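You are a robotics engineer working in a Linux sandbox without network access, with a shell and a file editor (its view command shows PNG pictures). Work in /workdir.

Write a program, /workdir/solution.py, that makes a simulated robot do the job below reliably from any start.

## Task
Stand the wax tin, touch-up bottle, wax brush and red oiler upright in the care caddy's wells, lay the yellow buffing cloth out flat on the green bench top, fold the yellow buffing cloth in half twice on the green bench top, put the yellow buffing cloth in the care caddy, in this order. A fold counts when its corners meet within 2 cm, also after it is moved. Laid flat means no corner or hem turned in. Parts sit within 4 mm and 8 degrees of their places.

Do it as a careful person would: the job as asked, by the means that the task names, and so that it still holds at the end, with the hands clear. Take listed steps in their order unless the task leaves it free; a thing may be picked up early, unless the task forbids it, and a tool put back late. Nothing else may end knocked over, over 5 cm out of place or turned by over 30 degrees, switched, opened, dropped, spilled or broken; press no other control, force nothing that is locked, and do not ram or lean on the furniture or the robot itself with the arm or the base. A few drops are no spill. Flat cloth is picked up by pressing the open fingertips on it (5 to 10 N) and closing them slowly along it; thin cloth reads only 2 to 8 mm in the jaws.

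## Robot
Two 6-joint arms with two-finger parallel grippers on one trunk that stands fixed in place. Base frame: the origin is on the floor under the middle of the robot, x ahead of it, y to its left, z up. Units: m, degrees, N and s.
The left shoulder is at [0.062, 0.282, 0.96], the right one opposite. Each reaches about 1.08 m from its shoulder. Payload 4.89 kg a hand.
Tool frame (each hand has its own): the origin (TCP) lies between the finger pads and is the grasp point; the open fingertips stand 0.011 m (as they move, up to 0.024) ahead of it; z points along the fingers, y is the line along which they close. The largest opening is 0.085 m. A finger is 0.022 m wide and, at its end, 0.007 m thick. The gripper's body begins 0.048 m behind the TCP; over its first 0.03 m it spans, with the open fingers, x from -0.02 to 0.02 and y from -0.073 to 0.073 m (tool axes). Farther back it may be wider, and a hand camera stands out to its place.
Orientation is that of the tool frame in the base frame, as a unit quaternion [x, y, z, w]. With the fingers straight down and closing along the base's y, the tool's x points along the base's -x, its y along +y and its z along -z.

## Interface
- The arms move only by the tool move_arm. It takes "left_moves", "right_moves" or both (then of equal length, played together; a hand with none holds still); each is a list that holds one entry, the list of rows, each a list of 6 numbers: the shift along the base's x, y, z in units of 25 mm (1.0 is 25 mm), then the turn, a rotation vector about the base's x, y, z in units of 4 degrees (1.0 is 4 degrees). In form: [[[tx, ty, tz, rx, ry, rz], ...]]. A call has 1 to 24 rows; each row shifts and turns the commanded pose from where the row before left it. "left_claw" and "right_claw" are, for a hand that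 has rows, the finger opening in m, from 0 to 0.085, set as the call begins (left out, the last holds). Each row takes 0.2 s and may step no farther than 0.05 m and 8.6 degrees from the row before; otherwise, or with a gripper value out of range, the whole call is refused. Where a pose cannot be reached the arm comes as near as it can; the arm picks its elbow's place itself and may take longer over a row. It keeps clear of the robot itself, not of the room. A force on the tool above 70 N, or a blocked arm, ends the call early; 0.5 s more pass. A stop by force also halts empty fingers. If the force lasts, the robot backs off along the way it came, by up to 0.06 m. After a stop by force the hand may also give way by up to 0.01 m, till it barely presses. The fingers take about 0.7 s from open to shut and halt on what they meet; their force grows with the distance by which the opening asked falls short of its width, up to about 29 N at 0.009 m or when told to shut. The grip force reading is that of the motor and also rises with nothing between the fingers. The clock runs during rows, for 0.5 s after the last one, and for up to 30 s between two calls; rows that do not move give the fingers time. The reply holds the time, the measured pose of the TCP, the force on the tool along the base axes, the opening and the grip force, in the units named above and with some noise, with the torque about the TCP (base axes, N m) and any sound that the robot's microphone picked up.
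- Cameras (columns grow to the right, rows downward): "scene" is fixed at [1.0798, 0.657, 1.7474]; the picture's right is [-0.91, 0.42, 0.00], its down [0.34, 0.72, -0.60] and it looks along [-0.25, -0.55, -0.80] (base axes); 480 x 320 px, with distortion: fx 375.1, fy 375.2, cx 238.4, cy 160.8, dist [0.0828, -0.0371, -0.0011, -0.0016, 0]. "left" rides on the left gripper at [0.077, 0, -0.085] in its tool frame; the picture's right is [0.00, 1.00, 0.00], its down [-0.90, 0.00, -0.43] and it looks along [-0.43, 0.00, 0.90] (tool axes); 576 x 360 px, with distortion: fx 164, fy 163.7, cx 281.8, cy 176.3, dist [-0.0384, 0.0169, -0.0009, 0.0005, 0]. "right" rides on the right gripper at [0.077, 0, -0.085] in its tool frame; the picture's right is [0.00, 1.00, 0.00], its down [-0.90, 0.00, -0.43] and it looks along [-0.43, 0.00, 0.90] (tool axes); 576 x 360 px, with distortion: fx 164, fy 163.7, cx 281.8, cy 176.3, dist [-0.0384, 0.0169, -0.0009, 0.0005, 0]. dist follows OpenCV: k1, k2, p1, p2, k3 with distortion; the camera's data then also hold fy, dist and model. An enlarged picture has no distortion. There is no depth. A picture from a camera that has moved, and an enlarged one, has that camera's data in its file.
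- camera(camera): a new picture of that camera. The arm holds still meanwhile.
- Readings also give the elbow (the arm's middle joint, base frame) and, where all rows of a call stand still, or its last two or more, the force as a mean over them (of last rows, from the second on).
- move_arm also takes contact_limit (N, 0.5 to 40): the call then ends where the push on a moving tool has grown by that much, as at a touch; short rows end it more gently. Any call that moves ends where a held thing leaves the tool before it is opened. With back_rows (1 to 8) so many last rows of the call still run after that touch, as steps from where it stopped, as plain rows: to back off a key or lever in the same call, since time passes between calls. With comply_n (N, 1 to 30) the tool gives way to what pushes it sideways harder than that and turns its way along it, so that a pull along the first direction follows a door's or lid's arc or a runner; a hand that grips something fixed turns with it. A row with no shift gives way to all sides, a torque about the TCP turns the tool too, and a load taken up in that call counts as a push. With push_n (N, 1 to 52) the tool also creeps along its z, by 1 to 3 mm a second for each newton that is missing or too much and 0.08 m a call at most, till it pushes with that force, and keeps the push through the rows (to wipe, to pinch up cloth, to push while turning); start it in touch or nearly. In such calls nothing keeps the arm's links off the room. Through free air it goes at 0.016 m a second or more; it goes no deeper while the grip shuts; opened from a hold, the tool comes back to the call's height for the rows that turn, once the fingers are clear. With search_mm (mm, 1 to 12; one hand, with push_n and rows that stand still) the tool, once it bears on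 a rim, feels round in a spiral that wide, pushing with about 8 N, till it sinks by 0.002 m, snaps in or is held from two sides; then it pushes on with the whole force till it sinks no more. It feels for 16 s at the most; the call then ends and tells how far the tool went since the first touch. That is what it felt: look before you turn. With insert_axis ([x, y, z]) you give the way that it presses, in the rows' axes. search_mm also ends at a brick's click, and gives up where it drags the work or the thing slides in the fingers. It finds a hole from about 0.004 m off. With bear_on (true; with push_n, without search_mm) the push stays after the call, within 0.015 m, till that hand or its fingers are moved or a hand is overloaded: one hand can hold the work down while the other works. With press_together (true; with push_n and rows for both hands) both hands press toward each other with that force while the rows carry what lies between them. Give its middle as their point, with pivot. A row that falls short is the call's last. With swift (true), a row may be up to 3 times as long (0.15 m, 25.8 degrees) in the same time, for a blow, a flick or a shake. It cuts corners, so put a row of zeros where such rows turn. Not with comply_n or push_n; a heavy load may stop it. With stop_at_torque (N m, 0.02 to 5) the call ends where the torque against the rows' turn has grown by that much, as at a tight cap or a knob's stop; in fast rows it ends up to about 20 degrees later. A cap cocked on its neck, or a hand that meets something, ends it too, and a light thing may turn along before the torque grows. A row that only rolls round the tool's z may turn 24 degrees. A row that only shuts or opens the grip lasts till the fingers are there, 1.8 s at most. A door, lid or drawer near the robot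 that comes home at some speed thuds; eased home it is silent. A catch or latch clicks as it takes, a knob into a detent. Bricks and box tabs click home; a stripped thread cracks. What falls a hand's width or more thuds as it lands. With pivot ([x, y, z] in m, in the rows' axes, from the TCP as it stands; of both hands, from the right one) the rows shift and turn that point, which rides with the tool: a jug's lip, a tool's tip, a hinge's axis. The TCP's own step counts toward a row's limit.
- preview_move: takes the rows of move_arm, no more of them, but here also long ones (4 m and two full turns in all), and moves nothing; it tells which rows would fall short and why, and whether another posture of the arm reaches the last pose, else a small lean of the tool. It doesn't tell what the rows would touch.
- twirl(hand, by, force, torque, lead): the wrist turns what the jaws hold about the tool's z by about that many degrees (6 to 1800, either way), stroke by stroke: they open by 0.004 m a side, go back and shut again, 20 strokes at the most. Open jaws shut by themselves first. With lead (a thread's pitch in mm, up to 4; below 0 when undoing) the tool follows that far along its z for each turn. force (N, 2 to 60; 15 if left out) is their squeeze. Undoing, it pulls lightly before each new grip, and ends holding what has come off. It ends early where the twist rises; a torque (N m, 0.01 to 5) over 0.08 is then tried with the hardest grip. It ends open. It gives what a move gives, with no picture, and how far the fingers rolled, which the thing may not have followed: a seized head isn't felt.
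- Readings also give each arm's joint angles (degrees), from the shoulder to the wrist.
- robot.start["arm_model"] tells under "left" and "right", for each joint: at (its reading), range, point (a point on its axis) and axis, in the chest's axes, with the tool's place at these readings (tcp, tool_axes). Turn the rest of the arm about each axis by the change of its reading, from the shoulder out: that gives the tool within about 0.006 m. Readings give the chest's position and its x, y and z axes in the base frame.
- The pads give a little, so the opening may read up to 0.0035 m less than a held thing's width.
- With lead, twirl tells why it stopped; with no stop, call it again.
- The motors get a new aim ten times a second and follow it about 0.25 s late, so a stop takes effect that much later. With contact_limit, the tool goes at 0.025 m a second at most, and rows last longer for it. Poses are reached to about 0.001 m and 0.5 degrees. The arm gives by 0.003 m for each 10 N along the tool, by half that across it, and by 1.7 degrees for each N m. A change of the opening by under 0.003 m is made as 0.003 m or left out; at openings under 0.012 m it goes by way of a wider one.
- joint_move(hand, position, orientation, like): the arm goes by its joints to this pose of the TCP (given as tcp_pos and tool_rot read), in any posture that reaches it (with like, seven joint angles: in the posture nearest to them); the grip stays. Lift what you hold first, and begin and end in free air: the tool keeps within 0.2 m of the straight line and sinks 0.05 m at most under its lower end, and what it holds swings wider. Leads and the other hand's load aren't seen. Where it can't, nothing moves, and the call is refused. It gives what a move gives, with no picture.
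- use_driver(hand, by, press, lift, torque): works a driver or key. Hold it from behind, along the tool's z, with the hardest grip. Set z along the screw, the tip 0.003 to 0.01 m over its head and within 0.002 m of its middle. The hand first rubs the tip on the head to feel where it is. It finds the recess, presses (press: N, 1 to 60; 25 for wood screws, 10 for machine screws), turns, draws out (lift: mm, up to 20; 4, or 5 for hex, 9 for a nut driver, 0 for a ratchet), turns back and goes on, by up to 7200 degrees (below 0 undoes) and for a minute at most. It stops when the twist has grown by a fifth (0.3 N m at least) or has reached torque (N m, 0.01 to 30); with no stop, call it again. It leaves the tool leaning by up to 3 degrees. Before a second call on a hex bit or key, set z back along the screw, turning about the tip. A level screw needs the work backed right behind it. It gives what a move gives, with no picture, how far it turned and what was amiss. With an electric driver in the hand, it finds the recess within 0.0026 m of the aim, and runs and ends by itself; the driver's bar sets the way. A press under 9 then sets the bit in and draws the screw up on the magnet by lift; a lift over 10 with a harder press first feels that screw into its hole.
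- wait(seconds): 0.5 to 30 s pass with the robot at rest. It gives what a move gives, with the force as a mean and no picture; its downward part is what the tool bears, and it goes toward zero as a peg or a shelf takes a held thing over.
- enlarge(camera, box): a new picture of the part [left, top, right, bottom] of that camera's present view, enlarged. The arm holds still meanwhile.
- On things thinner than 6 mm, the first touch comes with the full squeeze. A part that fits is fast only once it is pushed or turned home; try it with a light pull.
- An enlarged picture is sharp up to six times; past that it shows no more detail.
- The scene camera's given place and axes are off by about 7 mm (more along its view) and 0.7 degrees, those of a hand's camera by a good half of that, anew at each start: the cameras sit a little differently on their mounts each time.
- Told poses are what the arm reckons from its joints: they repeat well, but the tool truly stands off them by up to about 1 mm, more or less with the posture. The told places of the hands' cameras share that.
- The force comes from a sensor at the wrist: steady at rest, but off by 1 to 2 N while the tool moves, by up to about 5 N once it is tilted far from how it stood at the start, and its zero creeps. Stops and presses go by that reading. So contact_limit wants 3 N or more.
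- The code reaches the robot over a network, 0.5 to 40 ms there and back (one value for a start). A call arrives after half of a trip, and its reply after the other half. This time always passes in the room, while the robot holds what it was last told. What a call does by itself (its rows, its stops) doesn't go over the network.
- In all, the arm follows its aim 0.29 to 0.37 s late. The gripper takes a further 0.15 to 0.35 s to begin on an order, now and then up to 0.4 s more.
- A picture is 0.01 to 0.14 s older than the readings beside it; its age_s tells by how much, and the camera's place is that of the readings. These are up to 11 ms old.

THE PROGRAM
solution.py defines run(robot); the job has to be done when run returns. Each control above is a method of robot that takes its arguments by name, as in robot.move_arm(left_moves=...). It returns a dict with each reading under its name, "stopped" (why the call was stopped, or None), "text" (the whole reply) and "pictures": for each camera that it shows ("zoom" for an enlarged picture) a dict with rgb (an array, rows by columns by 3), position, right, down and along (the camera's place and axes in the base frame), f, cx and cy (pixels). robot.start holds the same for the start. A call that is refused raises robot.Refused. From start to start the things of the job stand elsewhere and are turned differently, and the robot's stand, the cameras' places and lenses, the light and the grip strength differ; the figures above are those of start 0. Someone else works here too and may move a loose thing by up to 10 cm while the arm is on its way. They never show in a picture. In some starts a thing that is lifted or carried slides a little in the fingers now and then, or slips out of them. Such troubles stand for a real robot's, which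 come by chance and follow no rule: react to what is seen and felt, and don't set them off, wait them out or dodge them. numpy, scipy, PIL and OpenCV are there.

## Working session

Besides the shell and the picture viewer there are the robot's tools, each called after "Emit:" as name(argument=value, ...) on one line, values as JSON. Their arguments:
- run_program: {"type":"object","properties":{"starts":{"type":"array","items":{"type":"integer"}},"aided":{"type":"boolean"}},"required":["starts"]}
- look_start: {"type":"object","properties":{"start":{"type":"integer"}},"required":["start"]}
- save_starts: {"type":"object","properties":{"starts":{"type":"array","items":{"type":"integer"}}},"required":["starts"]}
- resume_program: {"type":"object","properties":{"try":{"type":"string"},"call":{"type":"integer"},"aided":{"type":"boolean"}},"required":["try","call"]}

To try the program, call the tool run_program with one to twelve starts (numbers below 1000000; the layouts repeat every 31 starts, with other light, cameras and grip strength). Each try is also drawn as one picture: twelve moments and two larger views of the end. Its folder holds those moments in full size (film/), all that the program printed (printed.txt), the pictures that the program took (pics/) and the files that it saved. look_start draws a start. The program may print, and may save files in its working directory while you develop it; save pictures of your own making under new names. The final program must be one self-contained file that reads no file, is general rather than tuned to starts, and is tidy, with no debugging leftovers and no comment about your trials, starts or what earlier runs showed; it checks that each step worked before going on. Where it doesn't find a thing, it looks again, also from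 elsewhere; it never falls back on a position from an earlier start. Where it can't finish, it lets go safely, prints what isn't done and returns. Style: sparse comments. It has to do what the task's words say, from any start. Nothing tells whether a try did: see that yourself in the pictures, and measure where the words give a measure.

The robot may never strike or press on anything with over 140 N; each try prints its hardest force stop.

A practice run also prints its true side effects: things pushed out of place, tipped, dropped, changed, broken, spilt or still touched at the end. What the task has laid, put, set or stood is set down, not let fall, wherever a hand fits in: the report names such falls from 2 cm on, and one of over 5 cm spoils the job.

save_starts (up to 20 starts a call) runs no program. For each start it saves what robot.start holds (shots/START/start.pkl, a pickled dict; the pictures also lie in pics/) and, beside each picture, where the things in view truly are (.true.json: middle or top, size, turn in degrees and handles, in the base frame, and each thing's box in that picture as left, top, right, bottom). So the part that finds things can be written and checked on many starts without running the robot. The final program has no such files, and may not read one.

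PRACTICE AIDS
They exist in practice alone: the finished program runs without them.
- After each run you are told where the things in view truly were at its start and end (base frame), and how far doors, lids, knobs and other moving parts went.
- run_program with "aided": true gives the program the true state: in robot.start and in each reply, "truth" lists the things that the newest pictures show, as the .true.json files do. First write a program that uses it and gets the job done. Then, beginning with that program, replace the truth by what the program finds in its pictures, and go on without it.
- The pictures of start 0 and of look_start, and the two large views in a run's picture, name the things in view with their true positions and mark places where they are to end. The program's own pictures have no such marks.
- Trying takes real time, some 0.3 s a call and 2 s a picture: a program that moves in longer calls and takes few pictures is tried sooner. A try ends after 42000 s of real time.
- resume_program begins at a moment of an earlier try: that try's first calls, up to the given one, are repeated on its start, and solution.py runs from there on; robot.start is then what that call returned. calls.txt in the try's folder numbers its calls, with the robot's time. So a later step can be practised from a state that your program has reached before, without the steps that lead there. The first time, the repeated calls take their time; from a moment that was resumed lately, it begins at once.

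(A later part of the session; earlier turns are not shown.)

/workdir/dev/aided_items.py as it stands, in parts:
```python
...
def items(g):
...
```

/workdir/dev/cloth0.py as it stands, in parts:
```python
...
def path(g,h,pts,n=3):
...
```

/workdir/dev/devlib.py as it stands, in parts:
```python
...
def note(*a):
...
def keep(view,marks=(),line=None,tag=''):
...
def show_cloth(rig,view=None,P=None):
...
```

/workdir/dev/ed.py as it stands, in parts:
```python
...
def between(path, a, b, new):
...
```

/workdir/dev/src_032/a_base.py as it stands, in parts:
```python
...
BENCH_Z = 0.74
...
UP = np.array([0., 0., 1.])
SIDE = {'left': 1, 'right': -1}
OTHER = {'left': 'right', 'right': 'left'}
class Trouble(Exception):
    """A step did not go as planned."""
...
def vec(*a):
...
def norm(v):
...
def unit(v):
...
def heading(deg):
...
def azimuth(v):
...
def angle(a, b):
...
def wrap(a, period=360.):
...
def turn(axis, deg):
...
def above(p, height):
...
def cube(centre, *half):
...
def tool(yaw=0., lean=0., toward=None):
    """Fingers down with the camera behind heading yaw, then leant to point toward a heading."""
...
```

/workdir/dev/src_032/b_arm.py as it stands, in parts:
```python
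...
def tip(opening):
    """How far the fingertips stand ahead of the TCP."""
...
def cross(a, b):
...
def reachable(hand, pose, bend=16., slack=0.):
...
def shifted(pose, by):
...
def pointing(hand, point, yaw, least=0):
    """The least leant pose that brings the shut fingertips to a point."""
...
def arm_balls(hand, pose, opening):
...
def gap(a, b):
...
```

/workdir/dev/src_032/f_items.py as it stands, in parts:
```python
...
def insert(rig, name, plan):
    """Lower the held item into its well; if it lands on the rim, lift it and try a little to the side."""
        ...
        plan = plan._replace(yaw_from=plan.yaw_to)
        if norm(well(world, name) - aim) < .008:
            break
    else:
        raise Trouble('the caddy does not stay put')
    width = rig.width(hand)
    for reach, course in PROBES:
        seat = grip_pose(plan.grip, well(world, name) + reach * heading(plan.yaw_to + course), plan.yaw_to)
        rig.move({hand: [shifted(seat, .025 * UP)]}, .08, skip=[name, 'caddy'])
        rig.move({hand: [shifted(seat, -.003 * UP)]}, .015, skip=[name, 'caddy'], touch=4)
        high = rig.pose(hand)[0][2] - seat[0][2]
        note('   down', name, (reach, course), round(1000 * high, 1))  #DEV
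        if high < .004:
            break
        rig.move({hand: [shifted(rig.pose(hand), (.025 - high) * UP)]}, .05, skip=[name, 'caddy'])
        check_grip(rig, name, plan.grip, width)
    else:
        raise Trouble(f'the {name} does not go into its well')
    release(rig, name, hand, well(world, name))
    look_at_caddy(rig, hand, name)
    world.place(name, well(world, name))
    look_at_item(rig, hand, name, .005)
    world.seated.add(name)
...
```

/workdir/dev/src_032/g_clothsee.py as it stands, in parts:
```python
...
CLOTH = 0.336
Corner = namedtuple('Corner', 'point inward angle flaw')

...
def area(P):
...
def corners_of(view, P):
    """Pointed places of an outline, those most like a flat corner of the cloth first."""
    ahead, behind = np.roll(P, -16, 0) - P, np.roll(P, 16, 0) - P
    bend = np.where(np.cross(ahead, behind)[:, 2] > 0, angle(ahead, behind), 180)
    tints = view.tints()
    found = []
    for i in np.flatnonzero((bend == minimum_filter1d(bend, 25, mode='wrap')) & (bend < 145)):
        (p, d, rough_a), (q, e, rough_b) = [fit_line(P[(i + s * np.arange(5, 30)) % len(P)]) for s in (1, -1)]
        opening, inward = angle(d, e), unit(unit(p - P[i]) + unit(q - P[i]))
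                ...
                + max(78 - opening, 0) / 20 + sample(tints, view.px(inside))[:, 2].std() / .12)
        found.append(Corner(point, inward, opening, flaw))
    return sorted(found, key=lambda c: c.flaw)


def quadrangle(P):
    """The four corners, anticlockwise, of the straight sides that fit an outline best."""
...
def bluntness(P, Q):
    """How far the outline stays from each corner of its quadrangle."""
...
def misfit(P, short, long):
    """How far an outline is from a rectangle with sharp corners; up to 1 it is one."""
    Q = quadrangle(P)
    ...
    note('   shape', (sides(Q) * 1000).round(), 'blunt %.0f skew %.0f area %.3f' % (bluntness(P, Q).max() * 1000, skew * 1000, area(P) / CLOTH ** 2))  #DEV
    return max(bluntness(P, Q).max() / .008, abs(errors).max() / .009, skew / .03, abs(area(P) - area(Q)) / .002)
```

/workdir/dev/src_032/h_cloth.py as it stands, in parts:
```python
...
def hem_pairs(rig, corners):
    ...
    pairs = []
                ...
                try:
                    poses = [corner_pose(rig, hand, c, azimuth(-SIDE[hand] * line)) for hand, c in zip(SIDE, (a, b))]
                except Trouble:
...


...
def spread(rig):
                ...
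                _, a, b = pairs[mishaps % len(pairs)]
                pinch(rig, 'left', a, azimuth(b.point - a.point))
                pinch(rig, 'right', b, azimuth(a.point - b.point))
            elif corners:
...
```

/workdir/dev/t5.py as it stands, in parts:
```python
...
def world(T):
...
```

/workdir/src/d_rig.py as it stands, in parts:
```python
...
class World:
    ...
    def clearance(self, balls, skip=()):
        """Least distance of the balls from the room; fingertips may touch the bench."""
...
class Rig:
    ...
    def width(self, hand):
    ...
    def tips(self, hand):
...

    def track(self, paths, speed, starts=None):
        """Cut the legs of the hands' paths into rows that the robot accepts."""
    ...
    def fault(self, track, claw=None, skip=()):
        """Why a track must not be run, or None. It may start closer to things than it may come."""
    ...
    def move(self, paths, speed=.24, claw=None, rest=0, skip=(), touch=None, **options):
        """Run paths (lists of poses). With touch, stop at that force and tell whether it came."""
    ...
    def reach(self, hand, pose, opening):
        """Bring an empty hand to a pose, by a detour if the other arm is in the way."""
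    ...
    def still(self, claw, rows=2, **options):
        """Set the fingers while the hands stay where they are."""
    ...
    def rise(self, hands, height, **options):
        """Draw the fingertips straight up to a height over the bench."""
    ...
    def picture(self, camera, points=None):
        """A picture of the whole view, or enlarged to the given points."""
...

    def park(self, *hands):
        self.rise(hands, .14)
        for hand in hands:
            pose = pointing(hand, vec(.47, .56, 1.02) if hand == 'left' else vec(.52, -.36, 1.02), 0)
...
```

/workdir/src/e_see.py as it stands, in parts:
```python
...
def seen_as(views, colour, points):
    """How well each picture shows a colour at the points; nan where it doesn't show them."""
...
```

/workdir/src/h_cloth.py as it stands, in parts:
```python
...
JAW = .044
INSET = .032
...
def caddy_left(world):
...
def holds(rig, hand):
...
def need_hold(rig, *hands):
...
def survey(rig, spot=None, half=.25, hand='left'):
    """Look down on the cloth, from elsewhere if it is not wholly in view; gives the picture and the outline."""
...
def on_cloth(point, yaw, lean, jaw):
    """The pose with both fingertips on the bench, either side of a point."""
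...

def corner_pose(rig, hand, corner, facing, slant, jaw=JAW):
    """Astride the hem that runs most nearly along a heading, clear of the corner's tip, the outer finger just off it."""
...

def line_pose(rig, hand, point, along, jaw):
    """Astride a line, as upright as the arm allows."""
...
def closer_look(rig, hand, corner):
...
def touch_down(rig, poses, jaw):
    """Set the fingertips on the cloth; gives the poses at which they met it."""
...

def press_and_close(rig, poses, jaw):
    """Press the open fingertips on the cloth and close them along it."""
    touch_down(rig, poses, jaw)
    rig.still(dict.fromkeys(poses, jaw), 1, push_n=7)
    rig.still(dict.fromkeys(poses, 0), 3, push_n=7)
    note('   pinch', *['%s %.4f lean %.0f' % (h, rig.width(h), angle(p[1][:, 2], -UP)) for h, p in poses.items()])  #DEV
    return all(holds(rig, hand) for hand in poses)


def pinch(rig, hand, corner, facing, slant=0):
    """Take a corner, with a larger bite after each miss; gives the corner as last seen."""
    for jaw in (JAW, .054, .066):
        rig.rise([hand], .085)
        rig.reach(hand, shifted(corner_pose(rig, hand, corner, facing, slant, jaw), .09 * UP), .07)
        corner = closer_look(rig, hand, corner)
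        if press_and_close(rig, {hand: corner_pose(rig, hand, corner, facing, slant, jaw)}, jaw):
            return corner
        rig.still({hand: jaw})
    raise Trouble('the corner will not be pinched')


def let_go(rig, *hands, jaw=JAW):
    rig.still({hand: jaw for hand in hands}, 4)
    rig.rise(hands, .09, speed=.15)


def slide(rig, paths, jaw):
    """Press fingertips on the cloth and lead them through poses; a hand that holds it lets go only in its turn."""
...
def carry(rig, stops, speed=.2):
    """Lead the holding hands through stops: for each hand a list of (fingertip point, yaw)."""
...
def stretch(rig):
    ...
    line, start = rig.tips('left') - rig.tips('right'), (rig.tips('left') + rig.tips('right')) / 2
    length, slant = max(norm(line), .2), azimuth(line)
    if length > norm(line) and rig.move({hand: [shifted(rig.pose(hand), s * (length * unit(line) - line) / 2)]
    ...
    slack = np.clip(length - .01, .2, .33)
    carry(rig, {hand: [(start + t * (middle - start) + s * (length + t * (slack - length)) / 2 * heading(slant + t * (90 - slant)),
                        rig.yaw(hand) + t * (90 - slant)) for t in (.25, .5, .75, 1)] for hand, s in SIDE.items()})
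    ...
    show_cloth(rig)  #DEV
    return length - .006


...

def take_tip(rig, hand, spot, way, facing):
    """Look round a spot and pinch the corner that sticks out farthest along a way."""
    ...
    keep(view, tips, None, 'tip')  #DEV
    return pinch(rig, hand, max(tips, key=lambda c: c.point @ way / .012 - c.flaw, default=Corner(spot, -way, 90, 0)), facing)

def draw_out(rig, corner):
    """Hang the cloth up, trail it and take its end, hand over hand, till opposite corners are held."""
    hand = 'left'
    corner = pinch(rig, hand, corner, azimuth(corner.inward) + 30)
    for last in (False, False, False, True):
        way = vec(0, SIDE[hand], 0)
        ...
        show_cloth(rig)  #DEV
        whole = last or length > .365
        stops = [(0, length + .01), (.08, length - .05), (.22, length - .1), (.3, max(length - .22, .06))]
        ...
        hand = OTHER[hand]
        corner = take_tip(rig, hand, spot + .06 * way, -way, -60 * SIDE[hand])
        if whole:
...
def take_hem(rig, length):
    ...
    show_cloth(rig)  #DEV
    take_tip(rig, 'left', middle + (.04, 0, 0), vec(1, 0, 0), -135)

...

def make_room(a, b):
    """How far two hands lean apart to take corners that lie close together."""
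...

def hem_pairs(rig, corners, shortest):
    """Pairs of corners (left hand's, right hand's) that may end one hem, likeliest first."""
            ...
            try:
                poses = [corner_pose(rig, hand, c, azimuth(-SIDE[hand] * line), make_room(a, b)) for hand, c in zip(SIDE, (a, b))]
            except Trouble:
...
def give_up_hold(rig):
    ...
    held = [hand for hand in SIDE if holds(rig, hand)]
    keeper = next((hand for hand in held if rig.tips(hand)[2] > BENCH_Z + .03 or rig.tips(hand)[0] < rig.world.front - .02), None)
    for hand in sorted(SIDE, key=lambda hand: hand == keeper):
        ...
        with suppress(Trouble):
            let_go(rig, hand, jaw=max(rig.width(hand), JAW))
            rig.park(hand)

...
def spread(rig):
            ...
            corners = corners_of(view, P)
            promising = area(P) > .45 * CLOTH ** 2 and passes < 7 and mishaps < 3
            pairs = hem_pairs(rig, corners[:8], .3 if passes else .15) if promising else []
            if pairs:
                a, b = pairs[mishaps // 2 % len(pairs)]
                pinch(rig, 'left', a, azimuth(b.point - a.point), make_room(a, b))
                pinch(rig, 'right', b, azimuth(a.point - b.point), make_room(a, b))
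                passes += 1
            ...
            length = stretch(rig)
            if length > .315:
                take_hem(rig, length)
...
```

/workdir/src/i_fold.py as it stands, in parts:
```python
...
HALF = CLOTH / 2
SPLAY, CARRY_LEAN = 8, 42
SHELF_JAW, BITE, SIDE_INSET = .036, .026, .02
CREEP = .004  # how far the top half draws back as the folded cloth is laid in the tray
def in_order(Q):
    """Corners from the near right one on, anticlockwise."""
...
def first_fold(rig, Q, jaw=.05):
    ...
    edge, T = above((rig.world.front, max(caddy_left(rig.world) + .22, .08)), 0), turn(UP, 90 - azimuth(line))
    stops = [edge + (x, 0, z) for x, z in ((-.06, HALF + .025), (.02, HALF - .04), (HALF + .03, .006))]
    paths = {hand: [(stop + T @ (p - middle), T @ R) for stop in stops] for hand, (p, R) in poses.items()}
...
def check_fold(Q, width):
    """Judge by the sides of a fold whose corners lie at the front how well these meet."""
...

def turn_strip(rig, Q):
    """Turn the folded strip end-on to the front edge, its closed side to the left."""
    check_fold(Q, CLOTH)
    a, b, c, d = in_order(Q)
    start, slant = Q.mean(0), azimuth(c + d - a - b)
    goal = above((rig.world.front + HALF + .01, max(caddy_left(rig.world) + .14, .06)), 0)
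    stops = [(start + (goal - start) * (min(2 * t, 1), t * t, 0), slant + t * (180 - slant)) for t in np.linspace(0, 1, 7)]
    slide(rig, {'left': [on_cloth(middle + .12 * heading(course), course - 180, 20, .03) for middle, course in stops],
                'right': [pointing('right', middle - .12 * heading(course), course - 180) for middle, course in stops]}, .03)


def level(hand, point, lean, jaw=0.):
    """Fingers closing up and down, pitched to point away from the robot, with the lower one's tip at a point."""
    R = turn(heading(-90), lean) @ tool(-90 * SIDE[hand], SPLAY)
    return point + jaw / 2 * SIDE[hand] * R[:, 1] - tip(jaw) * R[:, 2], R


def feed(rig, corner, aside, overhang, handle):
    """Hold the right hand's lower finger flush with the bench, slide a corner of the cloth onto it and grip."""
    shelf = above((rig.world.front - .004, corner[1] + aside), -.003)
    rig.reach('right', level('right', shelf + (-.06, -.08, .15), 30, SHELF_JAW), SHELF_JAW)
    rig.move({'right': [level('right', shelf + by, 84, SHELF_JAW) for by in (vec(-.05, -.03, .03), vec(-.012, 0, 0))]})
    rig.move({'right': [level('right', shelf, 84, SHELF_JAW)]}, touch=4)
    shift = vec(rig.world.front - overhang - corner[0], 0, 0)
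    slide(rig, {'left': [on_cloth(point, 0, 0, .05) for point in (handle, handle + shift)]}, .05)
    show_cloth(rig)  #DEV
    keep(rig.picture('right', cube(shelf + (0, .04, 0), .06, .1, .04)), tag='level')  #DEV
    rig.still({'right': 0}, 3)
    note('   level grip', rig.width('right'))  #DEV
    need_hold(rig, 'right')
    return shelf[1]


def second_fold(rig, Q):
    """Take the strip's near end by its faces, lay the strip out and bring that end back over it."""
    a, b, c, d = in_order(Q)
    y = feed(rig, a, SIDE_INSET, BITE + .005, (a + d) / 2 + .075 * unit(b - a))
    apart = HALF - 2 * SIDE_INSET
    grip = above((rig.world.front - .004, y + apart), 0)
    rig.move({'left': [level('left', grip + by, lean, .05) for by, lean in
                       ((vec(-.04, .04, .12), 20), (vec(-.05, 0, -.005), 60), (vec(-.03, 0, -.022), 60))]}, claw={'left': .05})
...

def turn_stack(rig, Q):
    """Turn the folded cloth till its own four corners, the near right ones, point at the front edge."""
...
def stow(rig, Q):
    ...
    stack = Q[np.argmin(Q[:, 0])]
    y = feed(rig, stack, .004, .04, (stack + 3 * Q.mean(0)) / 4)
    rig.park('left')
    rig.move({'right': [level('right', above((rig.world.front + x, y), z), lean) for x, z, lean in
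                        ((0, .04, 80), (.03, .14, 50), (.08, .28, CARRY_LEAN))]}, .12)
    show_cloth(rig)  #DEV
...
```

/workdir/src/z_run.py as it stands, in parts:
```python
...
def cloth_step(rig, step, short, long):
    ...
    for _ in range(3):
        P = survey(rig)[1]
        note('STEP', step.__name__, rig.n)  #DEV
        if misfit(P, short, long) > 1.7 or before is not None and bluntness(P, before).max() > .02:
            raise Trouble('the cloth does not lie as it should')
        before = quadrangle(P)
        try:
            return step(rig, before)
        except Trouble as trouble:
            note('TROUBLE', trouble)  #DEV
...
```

```bash
cd /workdir && cat src/e_see.py
```

```text
# ---------------------------------------------------------------- finding things

# outlines from foot to top: height and radius in mm, and the colour from there on
SHAPES = {
    'wax tin': ((6, 28, 'brown'), (29, 28, None), (41, 28, 'white'), (41, 23, 'lid'), (41, 0, None)),
    'touch-up bottle': ((1, 18, 'white'), (21, 18, 'navy'), (56, 18, 'white'), (65, 14.5, None), (68, 11.3, 'navy'),
                        (86, 11.3, 'navy'), (86, 0, None)),
    'wax brush': ((1, 13, 'brown'), (22, 13, 'brown'), (34, 10.5, 'brown'), (45, 12, 'gold'), (58, 11.7, 'tan'),
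                  (76, 13.5, 'tan'), (83, 9, 'tan'), (83, 0, None)),
    'red oiler': ((1, 11, 'red'), (46, 11, 'red'), (53, 7, 'white'), (61, 7, 'white'), (63, 2.5, 'white'), (84, 1.5, None)),
}


def climb(score, start, step, rounds):
    """Search ever finer grids round the best point so far; gives the point and its score."""
    offsets = grid(*[span(2, 1) if s else [0] for s in step]).reshape(-1, len(step)) * step
    for k in range(rounds):
        values = score(start + offsets / 2 ** k)
        start = start + offsets[np.argmax(values)] / 2 ** k
    return start, values.max()


def hidden(world, view, name, middle):
    """The pixels in which other items stand before an item with a given middle."""
    mask = np.zeros(view.size[::-1], np.uint8)
    for other, foot in world.feet.items():
        if other != name and world.axes[other] is UP and norm((foot - view.pos)[:2]) < norm((middle - view.pos)[:2]):
            rings = [foot + (z * UP + (r + 1) * heading(np.arange(0, 360, 30))) / 1000 for z, r, _ in SHAPES[other]]
            for pair in zip(rings, rings[1:]):
                uv = view.px(np.vstack(pair))
                if uv.min() > -1e4:
                    cv2.fillConvexPoly(mask, cv2.convexHull(uv.astype(np.int32)), 1)
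    return mask > 0


def likeness(view, name, fine):
    """A function that tells how much the picture looks like an item with given feet and axes."""
    images = {colour: np.where(view.hidden, np.float32(.4), view.match(colour)) for _, _, colour in SHAPES[name] if colour}
    around = np.radians(np.arange(0, 360, 45 / fine))[:, None]
    along = (np.arange(2 * fine) + .5)[:, None, None] / (2 * fine)

    def score(feet, axes, floor):
        feet, axes = feet[:, None, None], np.broadcast_to(axes, feet.shape)[:, None, None]
        side = unit(np.cross(axes, view.pos - feet))
        out = np.cos(around) * np.cross(side, axes) + np.sin(around) * side
        total = weights = 1e-9
        for (z0, r0, colour), (z1, r1, _) in zip(SHAPES[name], SHAPES[name][1:]):
            if colour:
                radius, centre = (r0 + along * (r1 - r0)) / 1000, feet + (z0 + along * (z1 - z0)) * axes / 1000
                P = centre + radius * out
                facing = ((out * (z1 - z0) + axes * (r0 - r1)) * unit(view.pos - P)).sum(-1)
                seen = np.maximum(facing, 0) * radius[..., 0] * view.shows(P) * (P[..., 2] > np.reshape(floor, (-1, 1, 1)))
                share = (seen * sample(images[colour], view.px(P))).sum((1, 2)) / (seen.sum((1, 2)) + 1e-9)
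                beside = sample(images[colour], view.px(centre + (radius + .0015) * side * vec([1], [-1]))).mean((1, 2))
                weight = seen.mean((1, 2)) ** .7
                total += weight * np.log(share * (1 - .7 * beside * (z1 - z0 > 8)) + .1)
                weights += weight
        return np.where(weights > 1e-6, np.exp(total / weights) - .1, 0)

    return score


def bench_green(view):
    points = grid(np.arange(.66, 1.2, .01), np.arange(-.45, .35, .01), [BENCH_Z]).reshape(-1, 3)
    tints = sample(view.tints() + view.green, view.px(points[view.shows(points)]))
    return np.median(tints[norm((tints - np.median(tints, 0))[:, :2]) < .1], 0)


def seen_as(views, colour, points):
    """How well each picture shows a colour at the points; nan where it doesn't show them."""
    return np.array([np.where(view.shows(points), sample(view.match(colour), view.px(points)), np.nan) for view in views])


def find_bench(world, views):
    x, y = np.arange(.45, .95, .001), np.arange(-.3, .7, .001)
    green = np.nan_to_num(np.fmax.reduce(seen_as(views, 'green', grid(x, y, [BENCH_Z])[:, :, 0])))
    world.front = x[np.argmax(gaussian_filter1d(green[:, y < .3].mean(1), 3, order=1))]
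    world.left = y[np.argmin(gaussian_filter1d(green[x > world.front].mean(0), 3, order=1))]
    world.back, world.right = world.front + BENCH_SIZE[0], world.left - BENCH_SIZE[1]
    return np.median(green[x > world.front][:, y < world.left]) > .5


def caddy_edges():
    """Points on the caddy's outline, then on the rims of its hollows, and the way off the wood at each."""
    points, outward = [], []
    for middle, half, sign in ((vec(0, 0), CADDY_HALF, 1), (vec(0, TRAY_ROW), vec(TRAY_HALF, TRAY_HALF), -1)):
        for normal in heading(vec(0, 90, 180, 270))[:, :2]:
            points.append(middle + half * (normal + span(.96, .08)[:, None] * normal[::-1]))
            outward.append(np.tile(sign * normal, (len(points[-1]), 1)))
    for item in ITEMS.values():
        outward.append(-heading(np.arange(0, 360, 20))[:, :2])
        points.append((item.well, WELL_ROW) - item.bore * outward[-1])
    return np.vstack(points), np.vstack(outward)


def caddy_points(caddies, local, z):
    """Base-frame places of points in the caddy's axes, for each of several poses."""
    x, y, yaw = caddies.T[:, :, None]
    return np.stack([x, y, 0 * x], -1) + local[:, :1] * heading(yaw) + local[:, 1:] * heading(yaw + 90) + np.c_[z] * UP


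def fit_caddy(view, caddy, focus=None):
    """Lay the caddy's edges on those of the picture, above all the ones near a focus."""
    local, outward = caddy_edges()
    outer = (np.abs(local) - CADDY_HALF).max(1) > -.001
    outward = caddy_points(caddy[None] * (0, 0, 1), outward, 0)[0]
    facing = (outward * (view.pos - caddy_points(caddy[None], local, 0)[0])).sum(1) > 0
    z = np.where(outer & facing, BENCH_Z, RIM_Z) - .002  # edges show a little low
    points = caddy_points(caddy[None], local, z)[0]
    normals = image_normals(view, points, np.cross(outward, UP))
    weights = view.shows(points) * (1. if focus is None else .1 + np.exp(-norm(points - focus) / .06))
    channels = np.where(outer[:, None], (2.5, 0, 0), (0, 0, 1.5))
    pixels = view.focal[0] / norm(points - view.pos)[:, None]
    for blur, step in ((.003, .005), (.001, .0012), (.0003, .0004)):
        image = view.tints(max(.6 * blur * np.median(pixels), .6))
        across = normals * np.maximum(blur * pixels, 1.2)

        def contrast(caddies):
            uv = view.px(caddy_points(caddies, local, z))
            steps = ((sample(image, uv - across, np.nan) - sample(image, uv + across, np.nan)) * channels).sum(-1)
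            return np.nan_to_num(steps / (abs(steps) + .5)) @ weights / (weights.sum() + 1e-9)

        caddy, score = climb(contrast, caddy, vec(step, step, 400 * step), 2)
    return caddy, score


def find_caddy(world, views):
    x, y = np.arange(world.front, world.back, .005), np.arange(world.right, world.left - .02, .005)
    points = grid(x, y, [RIM_Z - .008])[:, :, 0]
    wood = np.nan_to_num(seen_as(views, 'wood', points) - seen_as(views, 'green', points))
    wood = np.average(wood, 0, [norm(points - view.pos) ** -6 for view in views]).astype(np.float32)
    offsets, best = grid(*[span(.22, .005)] * 2), (-np.inf,)
    for yaw in range(0, 180, 3):
        beyond = (np.abs(offsets @ np.c_[heading(yaw), heading(yaw + 90)][:2]) - CADDY_HALF).max(-1)
        stencil = ((beyond < 0) - 1. * ((beyond > 0) & (beyond < .03))).astype(np.float32)
        fit = cv2.filter2D(wood, -1, stencil, borderType=cv2.BORDER_CONSTANT)
        i, j = np.unravel_index(np.argmax(fit), fit.shape)
        best = max(best, (fit[i, j], x[i], y[j], yaw))
    rough = vec(*best[1:])
    view = min(views, key=lambda view: norm(view.pos[:2] - rough[:2]))
    caddy, score = max((fit_caddy(view, rough + (0, 0, half)) for half in (0, 180)), key=lambda fit: fit[1])
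    note('   caddy', caddy.round(4), round(score, 2))  #DEV
    if score > .3:
        world.place_caddy(caddy)
    return score > .3


def ground(world, name, points):
    """The height at which an item would stand at each point."""
    sunk = (world.tray_distance(points) < 0) | (norm((points - well(world, name))[..., :2]) < .005)
    return np.where(world.caddy_distance(points) > 0, BENCH_Z, np.where(sunk, FLOOR_Z, RIM_Z))


def agreement(views, name, fine):
    """The same as likeness for several pictures, of which the nearer count more."""
    scores = [likeness(view, name, fine) for view in views]

    def score(feet, axes, floor):
        middles = feet + .03 * axes
        weights = np.array([view.shows(middles) / norm(middles - view.pos) ** 2 for view in views])
        return (weights * [score(feet, axes, floor) for score in scores]).sum(0) / (weights.sum(0) + 1e-9)

    return score


def search_standing(world, views, name, feet, fine):
    """The best of some places for a standing item, refined: its score, foot and axis."""
    likely = agreement(views, name, fine)

    def score(feet):
        feet[:, 2] = ground(world, name, feet)
        home = norm(feet - well(world, name)) < .005
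        odds = np.where(home | (world.caddy_distance(feet) > ITEMS[name].radius / 2), 1, .7)
        return odds * likely(feet, UP, np.where(home, RIM_Z, BENCH_Z))

    foot, value = climb(score, feet[np.argmax(score(feet))], vec(.002, .002, 0), 4)
    foot[2] = ground(world, name, foot)
    return value, foot, UP


def search_lying(world, views, name, guesses, fine):
    """The same for an item that lies, or leans in its well; a guess is the x and y of its middle, its heading and its pitch."""
    radius, half = ITEMS[name].radius, ITEMS[name].height / 2
    likely = agreement(views, name, fine)

    def placed(guesses):
        pitch, middles = np.radians(np.minimum(guesses[:, 3:], 75)), guesses[:, :3] * (1, 1, 0)
        axes = np.cos(pitch) * heading(guesses[:, 2]) + np.sin(pitch) * UP
        middles[:, 2] = ground(world, name, middles - np.sign(pitch) * half * axes) + radius + half * abs(axes[:, 2])
        feet = middles - half * axes
        leaning = (guesses[:, 3] > 25) & (norm((feet - well(world, name))[:, :2]) < .012)
        feet[leaning, 2] = RIM_Z - .005
        return feet, axes, leaning

    def score(guesses):
        feet, axes, leaning = placed(guesses)
        return likely(feet, axes, leaning * RIM_Z) * np.where(leaning, .9, 1 - abs(guesses[:, 3]) / 200)

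    guess, value = climb(score, guesses[np.argmax(score(guesses))], vec(.003, .003, 6, 6), 3)
    return (value, *np.concatenate(placed(guess[None])[:2]))


def find_items(world, views):
    world.feet, world.axes, world.posts = {}, {}, {}
    for name in world.seated:
        world.place(name, well(world, name))

    def places(name, step, height):
        points = world.raster(step, [BENCH_Z]).reshape(-1, 3)
        points = points[np.fmax.reduce(seen_as(views, 'green', points + height * UP)) < .4]
        return points[distance_to_posts(world, points, name) > ITEMS[name].radius - .004]

    for name in ('red oiler', 'touch-up bottle', 'wax tin', 'wax brush'):
        if name in world.seated:
            continue
        found = search_standing(world, views, name, np.vstack([places(name, .005, .03), well(world, name)]), 1)
        note('   item', name, found[1].round(4), round(found[0], 2), off_truth(None, name, *found[1:]))  #DEV
        if found[0] < .45:
            guesses = [(x, y, course, 0) for x, y, _ in places(name, .01, ITEMS[name].radius) for course in range(0, 360, 20)]
            guesses += [(*(well(world, name) + ITEMS[name].height / 2 * np.cos(np.radians(pitch)) * heading(course))[:2], course, pitch)
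                        for course in range(0, 360, 15) for pitch in range(35, 80, 10)]
            lying = search_lying(world, views, name, np.array(guesses), 1)
            note('   lying', name, lying[1].round(4), lying[2].round(2), round(lying[0], 2), off_truth(None, name, *lying[1:]))  #DEV
            found = max(found, lying, key=lambda place: place[0])
        if found[0] > .2:
            world.place(name, *found[1:])
    points = world.raster(.015, BENCH_Z + np.arange(.005, .07, .01))
    tops = np.where(np.fmin.reduce(seen_as(views, 'yellow', points)) > .3, points[..., 2], 0).max(-1)
    heap = (tops > 0) & (distance_to_posts(world, points[:, :, 0], None) > .006)
    world.posts['cloth'] = [(x, y, .01, top) for (x, y, _), top in zip(points[heap, 0], tops[heap])]


def look_over(rig):
    """Look over the bench with both hands, each time from other places, and find the caddy; gives the pictures."""
    world = rig.world
    rig.rise(SIDE, .14)
    for _ in range(3):
        world.surveys += 1
        middle = vec(.78, 0, 1.06) + .03 * heading(137 * world.surveys)
        views = []
        for offsets in ({'right': -.26, 'left': .26}, {'left': .46, 'right': 0}):
            for hand, y in offsets.items():
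                rig.reach(hand, (middle + (0, y, 0), tool(0, 8)), .085)
            for hand, y in offsets.items():
                views.append(rig.picture(hand, cube(above(middle + (.1, y, 0), .02), .31, .32, 0)))
                rig.green[hand] = views[-1].green = bench_green(views[-1])
                save('survey', rig, views[-1], hand=hand)  #DEV
        if find_bench(world, views) and find_caddy(world, views):
            return views
    raise Trouble('the bench and the caddy are not to be seen')


def look_at_item(rig, hand, name, within):
    """Take a close look to place an item exactly; it has to be where it is thought to be."""
    world, foot, axis = rig.world, rig.world.feet[name], rig.world.axes[name]
    middle = foot + axis * ITEMS[name].height / 2
    view = rig.picture(hand, cube(middle, *np.maximum(abs(middle - foot), ITEMS[name].radius) + (.02, .02, 0)))
    view.hidden = hidden(world, view, name, middle)
    around = grid(span(.016, .004), span(.016, .004), [0]).reshape(-1, 3)
    if axis is UP:
        score, found, axis = search_standing(world, [view], name, foot + around, 3)
    else:
        guesses = [(x, y, azimuth(axis), 90 - angle(axis, UP)) for x, y, _ in middle + around]
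        score, found, axis = search_lying(world, [view], name, np.array(guesses), 2)
    save('item', rig, view, hand=hand, name=name, guess=foot)  #DEV
    note('   look', name, ((found - foot) * 1000).round(1), round(score, 2), off_truth(rig, name, found, axis))  #DEV
    if score < .3 or norm(found - foot) > within:
        raise Trouble(f'the {name} is not where it was')
    world.place(name, found, axis)


def look_at_caddy(rig, hand, name):
    """Take a close look to place the caddy exactly, above all the well for an item."""
    world = rig.world
    view = rig.picture(hand, caddy_points(world.caddy[None], cube(vec(0, 0), .125, .165), RIM_Z)[0])
    caddy, score = fit_caddy(view, world.caddy, well(world, name) + (RIM_Z - FLOOR_Z) * UP)
    save('caddy', rig, view, hand=hand, guess=world.caddy)  #DEV
    note('   caddy', ((caddy - world.caddy) * (1000, 1000, 1)).round(1), round(score, 2))  #DEV
    if score < .15:
        raise Trouble('the caddy is not where it was')
    world.place_caddy(caddy)
```

```bash
cd /workdir && cp -r src dev/src_033 && cat > dev/e34.py <<'EOF'
import sys; sys.path.insert(0,'dev'); from ed import *
G,H,I,Z,D,F,E='src/g_clothsee.py','src/h_cloth.py','src/i_fold.py','src/z_run.py','src/d_rig.py','src/f_items.py','src/e_see.py'
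# corners: straight runs
sub(G,"Corner = namedtuple('Corner', 'point inward angle flaw')",
"# runs: how far the outline goes straight on the left (1) and on the right (-1) of the way inward\nCorner = namedtuple('Corner', 'point inward angle flaw runs', defaults=(90, 0, {1: 0, -1: 0}))")
sub(G,"        found.append(Corner(point, inward, opening, flaw))",
"""        runs = {side: next((k for k in range(15, 100) if abs(cross(way, P[(i - side * k) % len(P)] - middle)[2]) > .007), 100) / 1000
                for side, middle, way in ((-1, p, d), (1, q, e))}
        found.append(Corner(point, inward, opening, flaw, runs))""")
sub(G,'''"""How far an outline is from a rectangle with sharp corners; up to 1 it is one."""''','''"""How far an outline is from a rectangle; up to 1 it is one. Folds make rounder corners than hems."""''')
sub(G,"    return max(bluntness(P, Q).max() / .008, abs(errors).max() / .009, skew / .03, abs(area(P) - area(Q)) / .002)",
"""    return max(bluntness(P, Q).max() / (.008 if short == CLOTH else .014), abs(errors).max() / .009, skew / .03,
               abs(area(P) - area(Q)) / .002)""")
between(H,"def corner_pose(","def line_pose(",'''def corner_pose(rig, hand, corner, facing, jaw=JAW, inset=INSET):
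    """Astride the hem that runs most nearly along a heading, clear of the corner's tip, the outer finger just off it."""
    half = np.clip(corner.angle / 2, 20, 45)
    insets = {side: np.clip(run - .012, INSET, inset) for side, run in corner.runs.items()}
    options = [(abs(wrap(yaw - facing)) / 2 + abs(lean) - 1500 * insets[side], side, yaw, lean) for side in insets
               for lean in range(-39, 40, 3) for yaw in azimuth(corner.inward) + side * half + vec(0, 180)]
    for _, side, yaw, lean in sorted(options):
        hem = azimuth(corner.inward) + side * half
        pose = on_cloth(corner.point + insets[side] * heading(hem) + (jaw / 2 - .002) * heading(hem - 90 * side), yaw, lean, jaw)
        if (reachable(hand, pose, 20) and reachable(hand, shifted(pose, .125 * UP), 12)
                and rig.world.clearance(arm_balls(hand, pose, jaw)) > .003
                and not (holds(rig, OTHER[hand]) and min(rig.room(hand, shifted(pose, z * UP)) for z in (0, .04, .09)) < .016)):
            return pose
    raise Trouble(f'the {hand} hand cannot get at the corner at {corner.point.round(2)}')


''')
between(H,"def press_and_close(","def let_go(",'''def press_and_close(rig, poses, jaw):
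    """Press the open fingertips on the cloth, close them along it and try the hold with a short lift."""
    touch_down(rig, poses, jaw)
    rig.still(dict.fromkeys(poses, jaw), 1, push_n=7)
    rig.still(dict.fromkeys(poses, 0), 3, push_n=7)
    note('   pinch', *['%s %.4f lean %.0f' % (h, rig.width(h), angle(p[1][:, 2], -UP)) for h, p in poses.items()])  #DEV
    with suppress(Trouble):
        rig.rise(poses, .016, speed=.05)
        return all(holds(rig, hand) for hand in poses)
    note('TROUBLE lost on trial lift')  #DEV
    return False


def pinch(rig, hand, corner, facing, inset=INSET):
    """Take a corner, with a larger bite after each miss; gives the corner as last seen."""
    for jaw in (JAW, .054, .066):
        rig.rise([hand], .085)
        rig.reach(hand, shifted(corner_pose(rig, hand, corner, facing, jaw, inset), .09 * UP), .07)
        corner = closer_look(rig, hand, corner)._replace(runs=corner.runs)
        if press_and_close(rig, {hand: corner_pose(rig, hand, corner, facing, jaw, inset)}, jaw):
            return corner
        rig.still({hand: jaw})
    raise Trouble('the corner will not be pinched')


''')
between(H,"    length, slant = max(norm(line), .2), azimuth(line)","    carry(rig, {hand: [(start + t",'''    length, slant = norm(line), azimuth(line)
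    slack = np.clip(length - .01, min(length, .2), .3)
''')
sub(H,"    return length - .006\n","""    if length < .19:
        raise Trouble('the hands hold the cloth too close together')
    return length - .006
""")
sub(H,"def take_tip(rig, hand, spot, way, facing):","def take_tip(rig, hand, spot, way, facing, inset=INSET):")
sub(H,"    return pinch(rig, hand, max(tips, key=lambda c: c.point @ way / .012 - c.flaw, default=Corner(spot, -way, 90, 0)), facing)",
"""    corner = max(tips, key=lambda c: c.point @ way / .012 - c.flaw, default=Corner(spot, -way))
    note('   runs', corner.runs, round(corner.angle))  #DEV
    return pinch(rig, hand, corner, facing, inset)""")
sub(H,'''till opposite corners are held."""''','''till opposite corners are held.

    The end is taken well beside its tip, so that the two corners that hang down come apart.
    """''')
sub(H,"length > .365","length > .345")
sub(H,"spot + .06 * way, -way, -60 * SIDE[hand])","spot + .06 * way, -way, -30 * SIDE[hand], .08)")
sub(H,"middle + (.04, 0, 0), vec(1, 0, 0), -135)","middle, vec(1, 0, 0), -135)")
between(H,"def make_room(","def hem_pairs(","")
sub(H,"azimuth(-SIDE[hand] * line), make_room(a, b))","azimuth(-SIDE[hand] * line))")
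sub(H,"azimuth(b.point - a.point), make_room(a, b))","azimuth(b.point - a.point))")
sub(H,"azimuth(a.point - b.point), make_room(a, b))","azimuth(a.point - b.point))")
sub(H,"area(P) > .45 * CLOTH ** 2 and passes","area(P) > .6 * CLOTH ** 2 and passes")
sub(H,".3 if passes else .15)",".3 if passes else .2)")
sub(H,"if length > .315:","if length > (.315 if pairs else .29):")
sub(H,"rig.tips(hand)[2] > BENCH_Z + .03 or","rig.tips(hand)[2] > BENCH_Z + .1 or")
sub(H,"""            let_go(rig, hand, jaw=max(rig.width(hand), JAW))
""","""            rig.still({hand: max(rig.width(hand), JAW)}, 4)
""")
# rig
sub(D,"    def track(self, paths, speed, starts=None):",'''    def room(self, hand, pose):
        """How far an open hand at a pose, and its arm, would be from the other arm."""
        other = OTHER[hand]
        return gap(arm_balls(hand, pose, .07), arm_balls(other, self.pose(other), self.width(other)))

    def track(self, paths, speed, starts=None):''')
sub(D,"""    def park(self, *hands):
        self.rise(hands, .14)
""",'''    def give_way(self, hand):
        """Draw a hand aside if it is close to the other arm."""
        if self.room(hand, self.pose(hand)) < .02:
            poses = [shifted(self.pose(hand), .05 * heading(course) + .02 * UP) for course in range(0, 360, 30)]
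            free = [pose for pose in poses if not self.fault(self.track({hand: [pose]}, .1))]
            if free:
                self.move({hand: [max(free, key=lambda pose: self.room(hand, pose))]}, .1)

    def park(self, *hands):
        self.give_way(hands[0])
        self.rise(hands, .14)
''')
# folds
sub(I,"((-.06, HALF + .025), (.02, HALF - .04), (HALF + .03, .006))","((-.07, HALF + .025), (-.07, HALF - .05), (HALF + .03, .006))")
sub(I,"SPLAY, CARRY_LEAN = 8, 42","SPLAY, SKEW, CARRY_LEAN = 8, 9, 42")
between(I,"def turn_strip(","def turn_stack(",'''def turn_strip(rig, Q):
    """Turn the folded strip end-on to the front edge, its closed side to the left and a little behind."""
    check_fold(Q, CLOTH)
    a, b, c, d = in_order(Q)
    start, slant = Q.mean(0), azimuth(c + d - a - b)
    goal = above((rig.world.front + HALF + .025, max(caddy_left(rig.world) + .14, .04)), 0)
    stops = [(start + (goal - start) * (min(2 * t, 1), t * t, 0), slant + t * (180 - SKEW - slant)) for t in np.linspace(0, 1, 7)]
    slide(rig, {'left': [on_cloth(middle + .12 * heading(course), course - 180, 20, .03) for middle, course in stops],
                'right': [pointing('right', middle - .12 * heading(course), course - 180) for middle, course in stops]}, .03)


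def level(hand, point, lean, jaw=0., yaw=0.):
    """Fingers closing up and down, pitched to point away from the robot, with the lower one's tip at a point."""
    R = turn(UP, yaw) @ turn(heading(-90), lean) @ tool(-90 * SIDE[hand], SPLAY)
    return point + jaw / 2 * SIDE[hand] * R[:, 1] - tip(jaw) * R[:, 2], R


def make_shelf(rig, hand, y):
    """Hold the lower finger against the front edge, flush with the bench and as level as the arm allows."""
    edge = above((rig.world.front - .004, y), -.002)
    lean = next((lean for lean in range(84, 50, -2) if reachable(hand, level(hand, edge, lean, SHELF_JAW), slack=-2)), 50)
    edge -= .012 * np.cos(np.radians(lean)) * UP
    rig.reach(hand, level(hand, edge + (-.06, .08 * SIDE[hand], .15), 30, SHELF_JAW), SHELF_JAW)
    rig.move({hand: [level(hand, edge + (-.05, .03 * SIDE[hand], .03), lean - 6, SHELF_JAW),
                     level(hand, edge + (-.012, 0, 0), lean, SHELF_JAW)]})
    rig.move({hand: [level(hand, edge, lean, SHELF_JAW)]}, touch=4)


def grip_faces(rig, hand):
    show_cloth(rig)  #DEV
    keep(rig.picture(hand, cube(rig.tips(hand) - (0, .04 * SIDE[hand], .02), .06, .1, .04)), tag='level')  #DEV
    rig.still({hand: 0}, 3)
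    note('   level grip', rig.width(hand))  #DEV
    need_hold(rig, hand)


def feed(rig, spot, handle):
    """Slide the cloth onto the right hand's lower finger till a spot of it is at the tip, and grip."""
    make_shelf(rig, 'right', spot[1])
    shift = vec(rig.world.front - .005 - spot[0], 0, 0)
    slide(rig, {'left': [on_cloth(point, 0, 0, .05) for point in (handle, handle + shift)]}, .05)
    grip_faces(rig, 'right')


def second_fold(rig, Q):
    """Take the strip's near end by its faces, lay the strip out and bring that end back over it."""
    a, b, _, d = in_order(Q)
    across, lengthwise, apart = unit(d - a), unit(b - a), HALF - 2 * SIDE_INSET
    spot = a + SIDE_INSET * across + BITE * lengthwise
    note('   skew %.1f' % (90 - azimuth(across)))  #DEV
    feed(rig, spot, (a + d) / 2 + .075 * lengthwise)
    pull = (spot - Q.mean(0)) * apart * max(across[0], 0) / (Q.mean(0) - spot)[0]
    make_shelf(rig, 'left', (spot + apart * across + pull)[1])
    rig.move({'right': [shifted(rig.pose('right'), pull)]}, .03)
    grip_faces(rig, 'left')

    def lead(right, along, stops, speed):
        yaw = azimuth(along) - azimuth(across)
        rig.move({hand: [level(hand, right + (hand == 'left') * apart * along + (x, 0, z), lean, yaw=yaw) for x, z, lean in stops]
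                  for hand in SIDE}, speed, rest=1)
        show_cloth(rig)  #DEV
        need_hold(rig, *SIDE)

    right = above((rig.world.front, max(caddy_left(rig.world) + .075, 0)), 0)
    lead(above((rig.world.front, spot[1]), 0), heading(90), ((-.01, .05, 58), (.05, .22, 30)), .15)
    lead(right, heading(90), ((.05, .34, 25), (-.04, .34, 25)), .15)
    lead(right, heading(90), ((-.04, .26, 25), (.28, .1, 30), (.19, .125, 30)), .13)
    near = {hand: closer_look(rig, hand, Corner(right + (.02, apart / 2 + s * HALF / 2, 0), heading(-45 * s))).point
            for hand, s in SIDE.items()}
    along = unit(near['left'] - near['right'])
    goal = above(near['right'] + (SIDE_INSET - CREEP) * along + (BITE - CREEP) * cross(along, UP), 0)
    lead(goal, along, ((.07, .075, 45), (0, .018, 58)), .08)
    rig.still(dict.fromkeys(SIDE, .02), 3)
    rig.move({hand: [shifted(rig.pose(hand), vec(*by)) for by in ((-.04, 0, .01), (-.04, 0, .08))] for hand in SIDE}, .1)


''')
sub(I,"""    y = feed(rig, stack, .004, .04, (stack + 3 * Q.mean(0)) / 4)
""","""    spot = stack + (.035, .004, 0)
    feed(rig, spot, (stack + 3 * Q.mean(0)) / 4)
""")
sub(I,"above((rig.world.front + x, y), z), lean) for x, z, lean in\n","above((rig.world.front + x, spot[1]), z), lean) for x, z, lean in\n")
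between(Z,"        P = survey(rig)[1]\n        note('STEP'","        before = quadrangle(P)","""        P = survey(rig)[1]
        if before is not None and P[:, 0].min() < rig.world.front + .003:
            slide(rig, {'left': [on_cloth(P.mean(0) + (x, 0, 0), 0, 10, .07) for x in (.02, .08)]}, .07)
            P = survey(rig)[1]
        note('STEP', step.__name__, rig.n)  #DEV
        if misfit(P, short, long) > 1.7 or before is not None and bluntness(P - P.mean(0), before - before.mean(0)).max() > .04:
            raise Trouble('the cloth does not lie as it should')
""")
# items
sub(F,"shifted(seat, .025 * UP)","shifted(seat, .028 * UP)")
sub(F,"if high < .004:","if high < .012:")
sub(F,"(.025 - high) * UP","(.028 - high) * UP")
sub(E,"        points = points[np.fmax.reduce(seen_as(views, 'green', points + height * UP)) < .4]",
"        points = points[(np.fmax.reduce(seen_as(views, 'green', points + height * UP)) < .4) & (points[:, 1] > world.right + .025)]")
EOF
python3 dev/e34.py && bash dev/build.sh src/z_run.py && cat dev/mk4.py | head -60; cat dev/sm3.sh; ls dev | tr '\n' ' '; ls shots | tr '\n' ' '
```

```text
def fill_wells(rig): look_over(rig)
def look_over(rig):
    W=rig.world; rig.rise(SIDE,.14); rig.picture('scene')
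    for offsets in ({'right': -.26, 'left': .26}, {'left': .46, 'right': 0}):
        for hand, y in offsets.items(): rig.reach(hand, (vec(.8,y,1.06), tool(0, 8)), .085)
    for h in SIDE: rig.green[h]=vec(np.log(74/96),np.log(82/96),4.42)
    b=true(rig,'bench','top')['top']; c=true(rig,'caddy'); W.front,W.back,W.right,W.left=b[0]-.325,b[0]+.325,b[1]-.52,b[1]+.52
    W.caddy=vec(*c['centre'][:2],c['yaw']) if c else vec(.9,-.25,30)
    for n in ITEMS: W.place(n,well(W,n))
    W.posts['cloth']=[]
_S={'n':0,'st':'heap'}; _rp=Rig.__init__
def _init(self,r):
    global RIG; RIG=self; _rp(self,r)
Rig.__init__=_init
def _after(name,fn):
    old=globals()[name]
    def new(*a,**k):
        r=old(*a,**k); fn(r); return r
    globals()[name]=new
L=.167
def _f(*p): M=work_middle(RIG.world)+UP*.002; return np.array([M+(x,y,0) for x,y in p])
def _set(*p): _S['p']=_f(*p)
_after('lay_away',lambda r:_set((.1,L),(-L,L),(-L,-L),(.1,-L)))
_after('draw_back',lambda r:_set((L,L-.03),(L-.03,L),(-L+.03,L),(-L,L-.03),(-L,-L+.03),(-L+.03,-L),(L-.03,-L),(L,-L+.03)))
_after('stroke_out',lambda r:_set((L,L),(-L,L),(-L,-L),(L,-L)))
def _rel(y): return y-work_middle(RIG.world)[1]
def _rect(x0,x1,y,w): _set((x1,y+w),(x0,y+w),(x0,y-w),(x1,y-w))
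_lg=let_go
def let_go(rig,*h,jaw=JAW):
    _lg(rig,*h,jaw=jaw)
    if jaw==.05: _set((.07,L),(-.2,L),(-.24,-L),(.07,-L))
    if jaw==.03: _rect(-.17,-.002,_rel((rig.tips('left')+rig.tips('right'))[1]/2),L)
_sl=slide
def slide(rig,stops,*a):
    _sl(rig,stops,*a); y=_rel(rig.tips('left')[1])
    if len(stops)==2: _rect(-.19,.146,y,L/2); _S['y']=y
    elif a==(.07,): _set(*[vec(-.076,y)+.119*heading(a)[:2] for a in (8,98,188,278)])
_cl=closer_look
def closer_look(rig,hand,c):
    r=_cl(rig,hand,c)
    if holds(rig,'left') and hand=='right' and 'y' in _S: _rect(-.18,-.012,_S['y'],L/2)
    return r
def _poly(names):
    m.wide=.005
    if 'stow' in names and 'survey' in names: return caddy_points(RIG.world.caddy[None],vec((.08,.04),(-.08,.04),(-.08,-.12),(.08,-.12)),.752)[0]
    if 'p' not in _S: _set((.1,.18),(.05,.1),(.06,-.05),(.13,-.05),(.15,.12))
    if 'hanging_length' in names:
        _S['h']=_S.get('h',0)+1; T=RIG.tips('left' if holds(RIG,'left') else 'right'); k=1 if _S['h']>1+HOPS else .7; return np.array([T,T+(-.04,.04,-.3*k),T+(0,0,-.44*k),T+(.04,-.04,-.3*k)])
    elif 'take_hem' in names and 'pinch' not in names: _set((.08,0),(-.12,.2),(-.12,-.2))
    elif 'draw_out' in names and 'pinch' not in names: s=1 if _S['h']%2 else -1; _set((-.05,-.08*s),(0,-.03*s),(0,.1*s),(-.1,.1*s),(-.1,-.03*s))
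    return _S['p']
m.poly=_poly; HOPS=int(__import__('sys').argv[1])%2
_mv=Rig.move
def _move(rig,paths,speed=.24,*a,**k):
    if speed==.007:
        _S['s']=_S.get('s',0)+1; L=.39 if _S['s']==1 else .27; mid=(rig.tips('left')+rig.tips('right'))/2
        return _mv(rig,{h:[pointing(h,mid+vec(0,s*L/2,0),rig.yaw(h))] for h,s in SIDE.items()})
    return _mv(rig,paths,speed,*a,**k)
Rig.move=_move
cd /workdir; h=$1; shift; for s in $@; do echo "$s $(python3 -W ignore dev/mock.py $s /workdir/dev/$h 2>&1| tail -2 | tr '\n' ' ') $(grep -E '^(TROUBLE|Trouble|[A-Za-z]*Error|<run|   fold|   tray|STOWED)' /tmp/mock/log.txt | cut -c1-130 | tr '\n' ' ')"; done 2>&1 | cut -c1-520
aided_items.py air0.py att.py build.sh cl.sh cloth0.py data.py devlib.py e1.py e2.py e3.py e34.py e4.py e5.py e6.py e7.py ed.py final.sh guard.py guard2.py h_cloth_v1.py h_cloth_v2.py h_cloth_v3.py h_cloth_v4.py i_fold_v1.py i_fold_v2.py i_fold_v3.py i_fold_v4.py i_fold_v5.py i_fold_v6.py lg.sh lib0.py lib0r.py lib1.py m.png mk1.py mk2.py mk3.py mk4.py mk5.py mock.py mont.py olditems.py overview.py pick.py r0.png r16.png r2.png r3.png rough.py scenes0.png scenes1.png sm.sh sm3.sh src_030 src_032 src_033 stubs.py t1.py t10.py t11.py t12.py t13.py t14.py t15.py t16.py t17.py t18.py t19.py t2.py t20.py t21.py t22.py t23.py t24.py t25.py t26.py t3.py t30.py t31.py t32.py t33.py t34.py t4.py t5.py t6.py t7.py t8.py t9.py util.py x1.py x10.py x11.py x12.py x13.py x2.py x3.py x4.py x5.py x6.py x7.py x8.py x8lib.py x9.py 0 1 10 11 12 13 14 15 16 17 18 19 2 20 21 22 23 24 25 26 27 28 29 3 30 4 5 6 7 8 9 
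```

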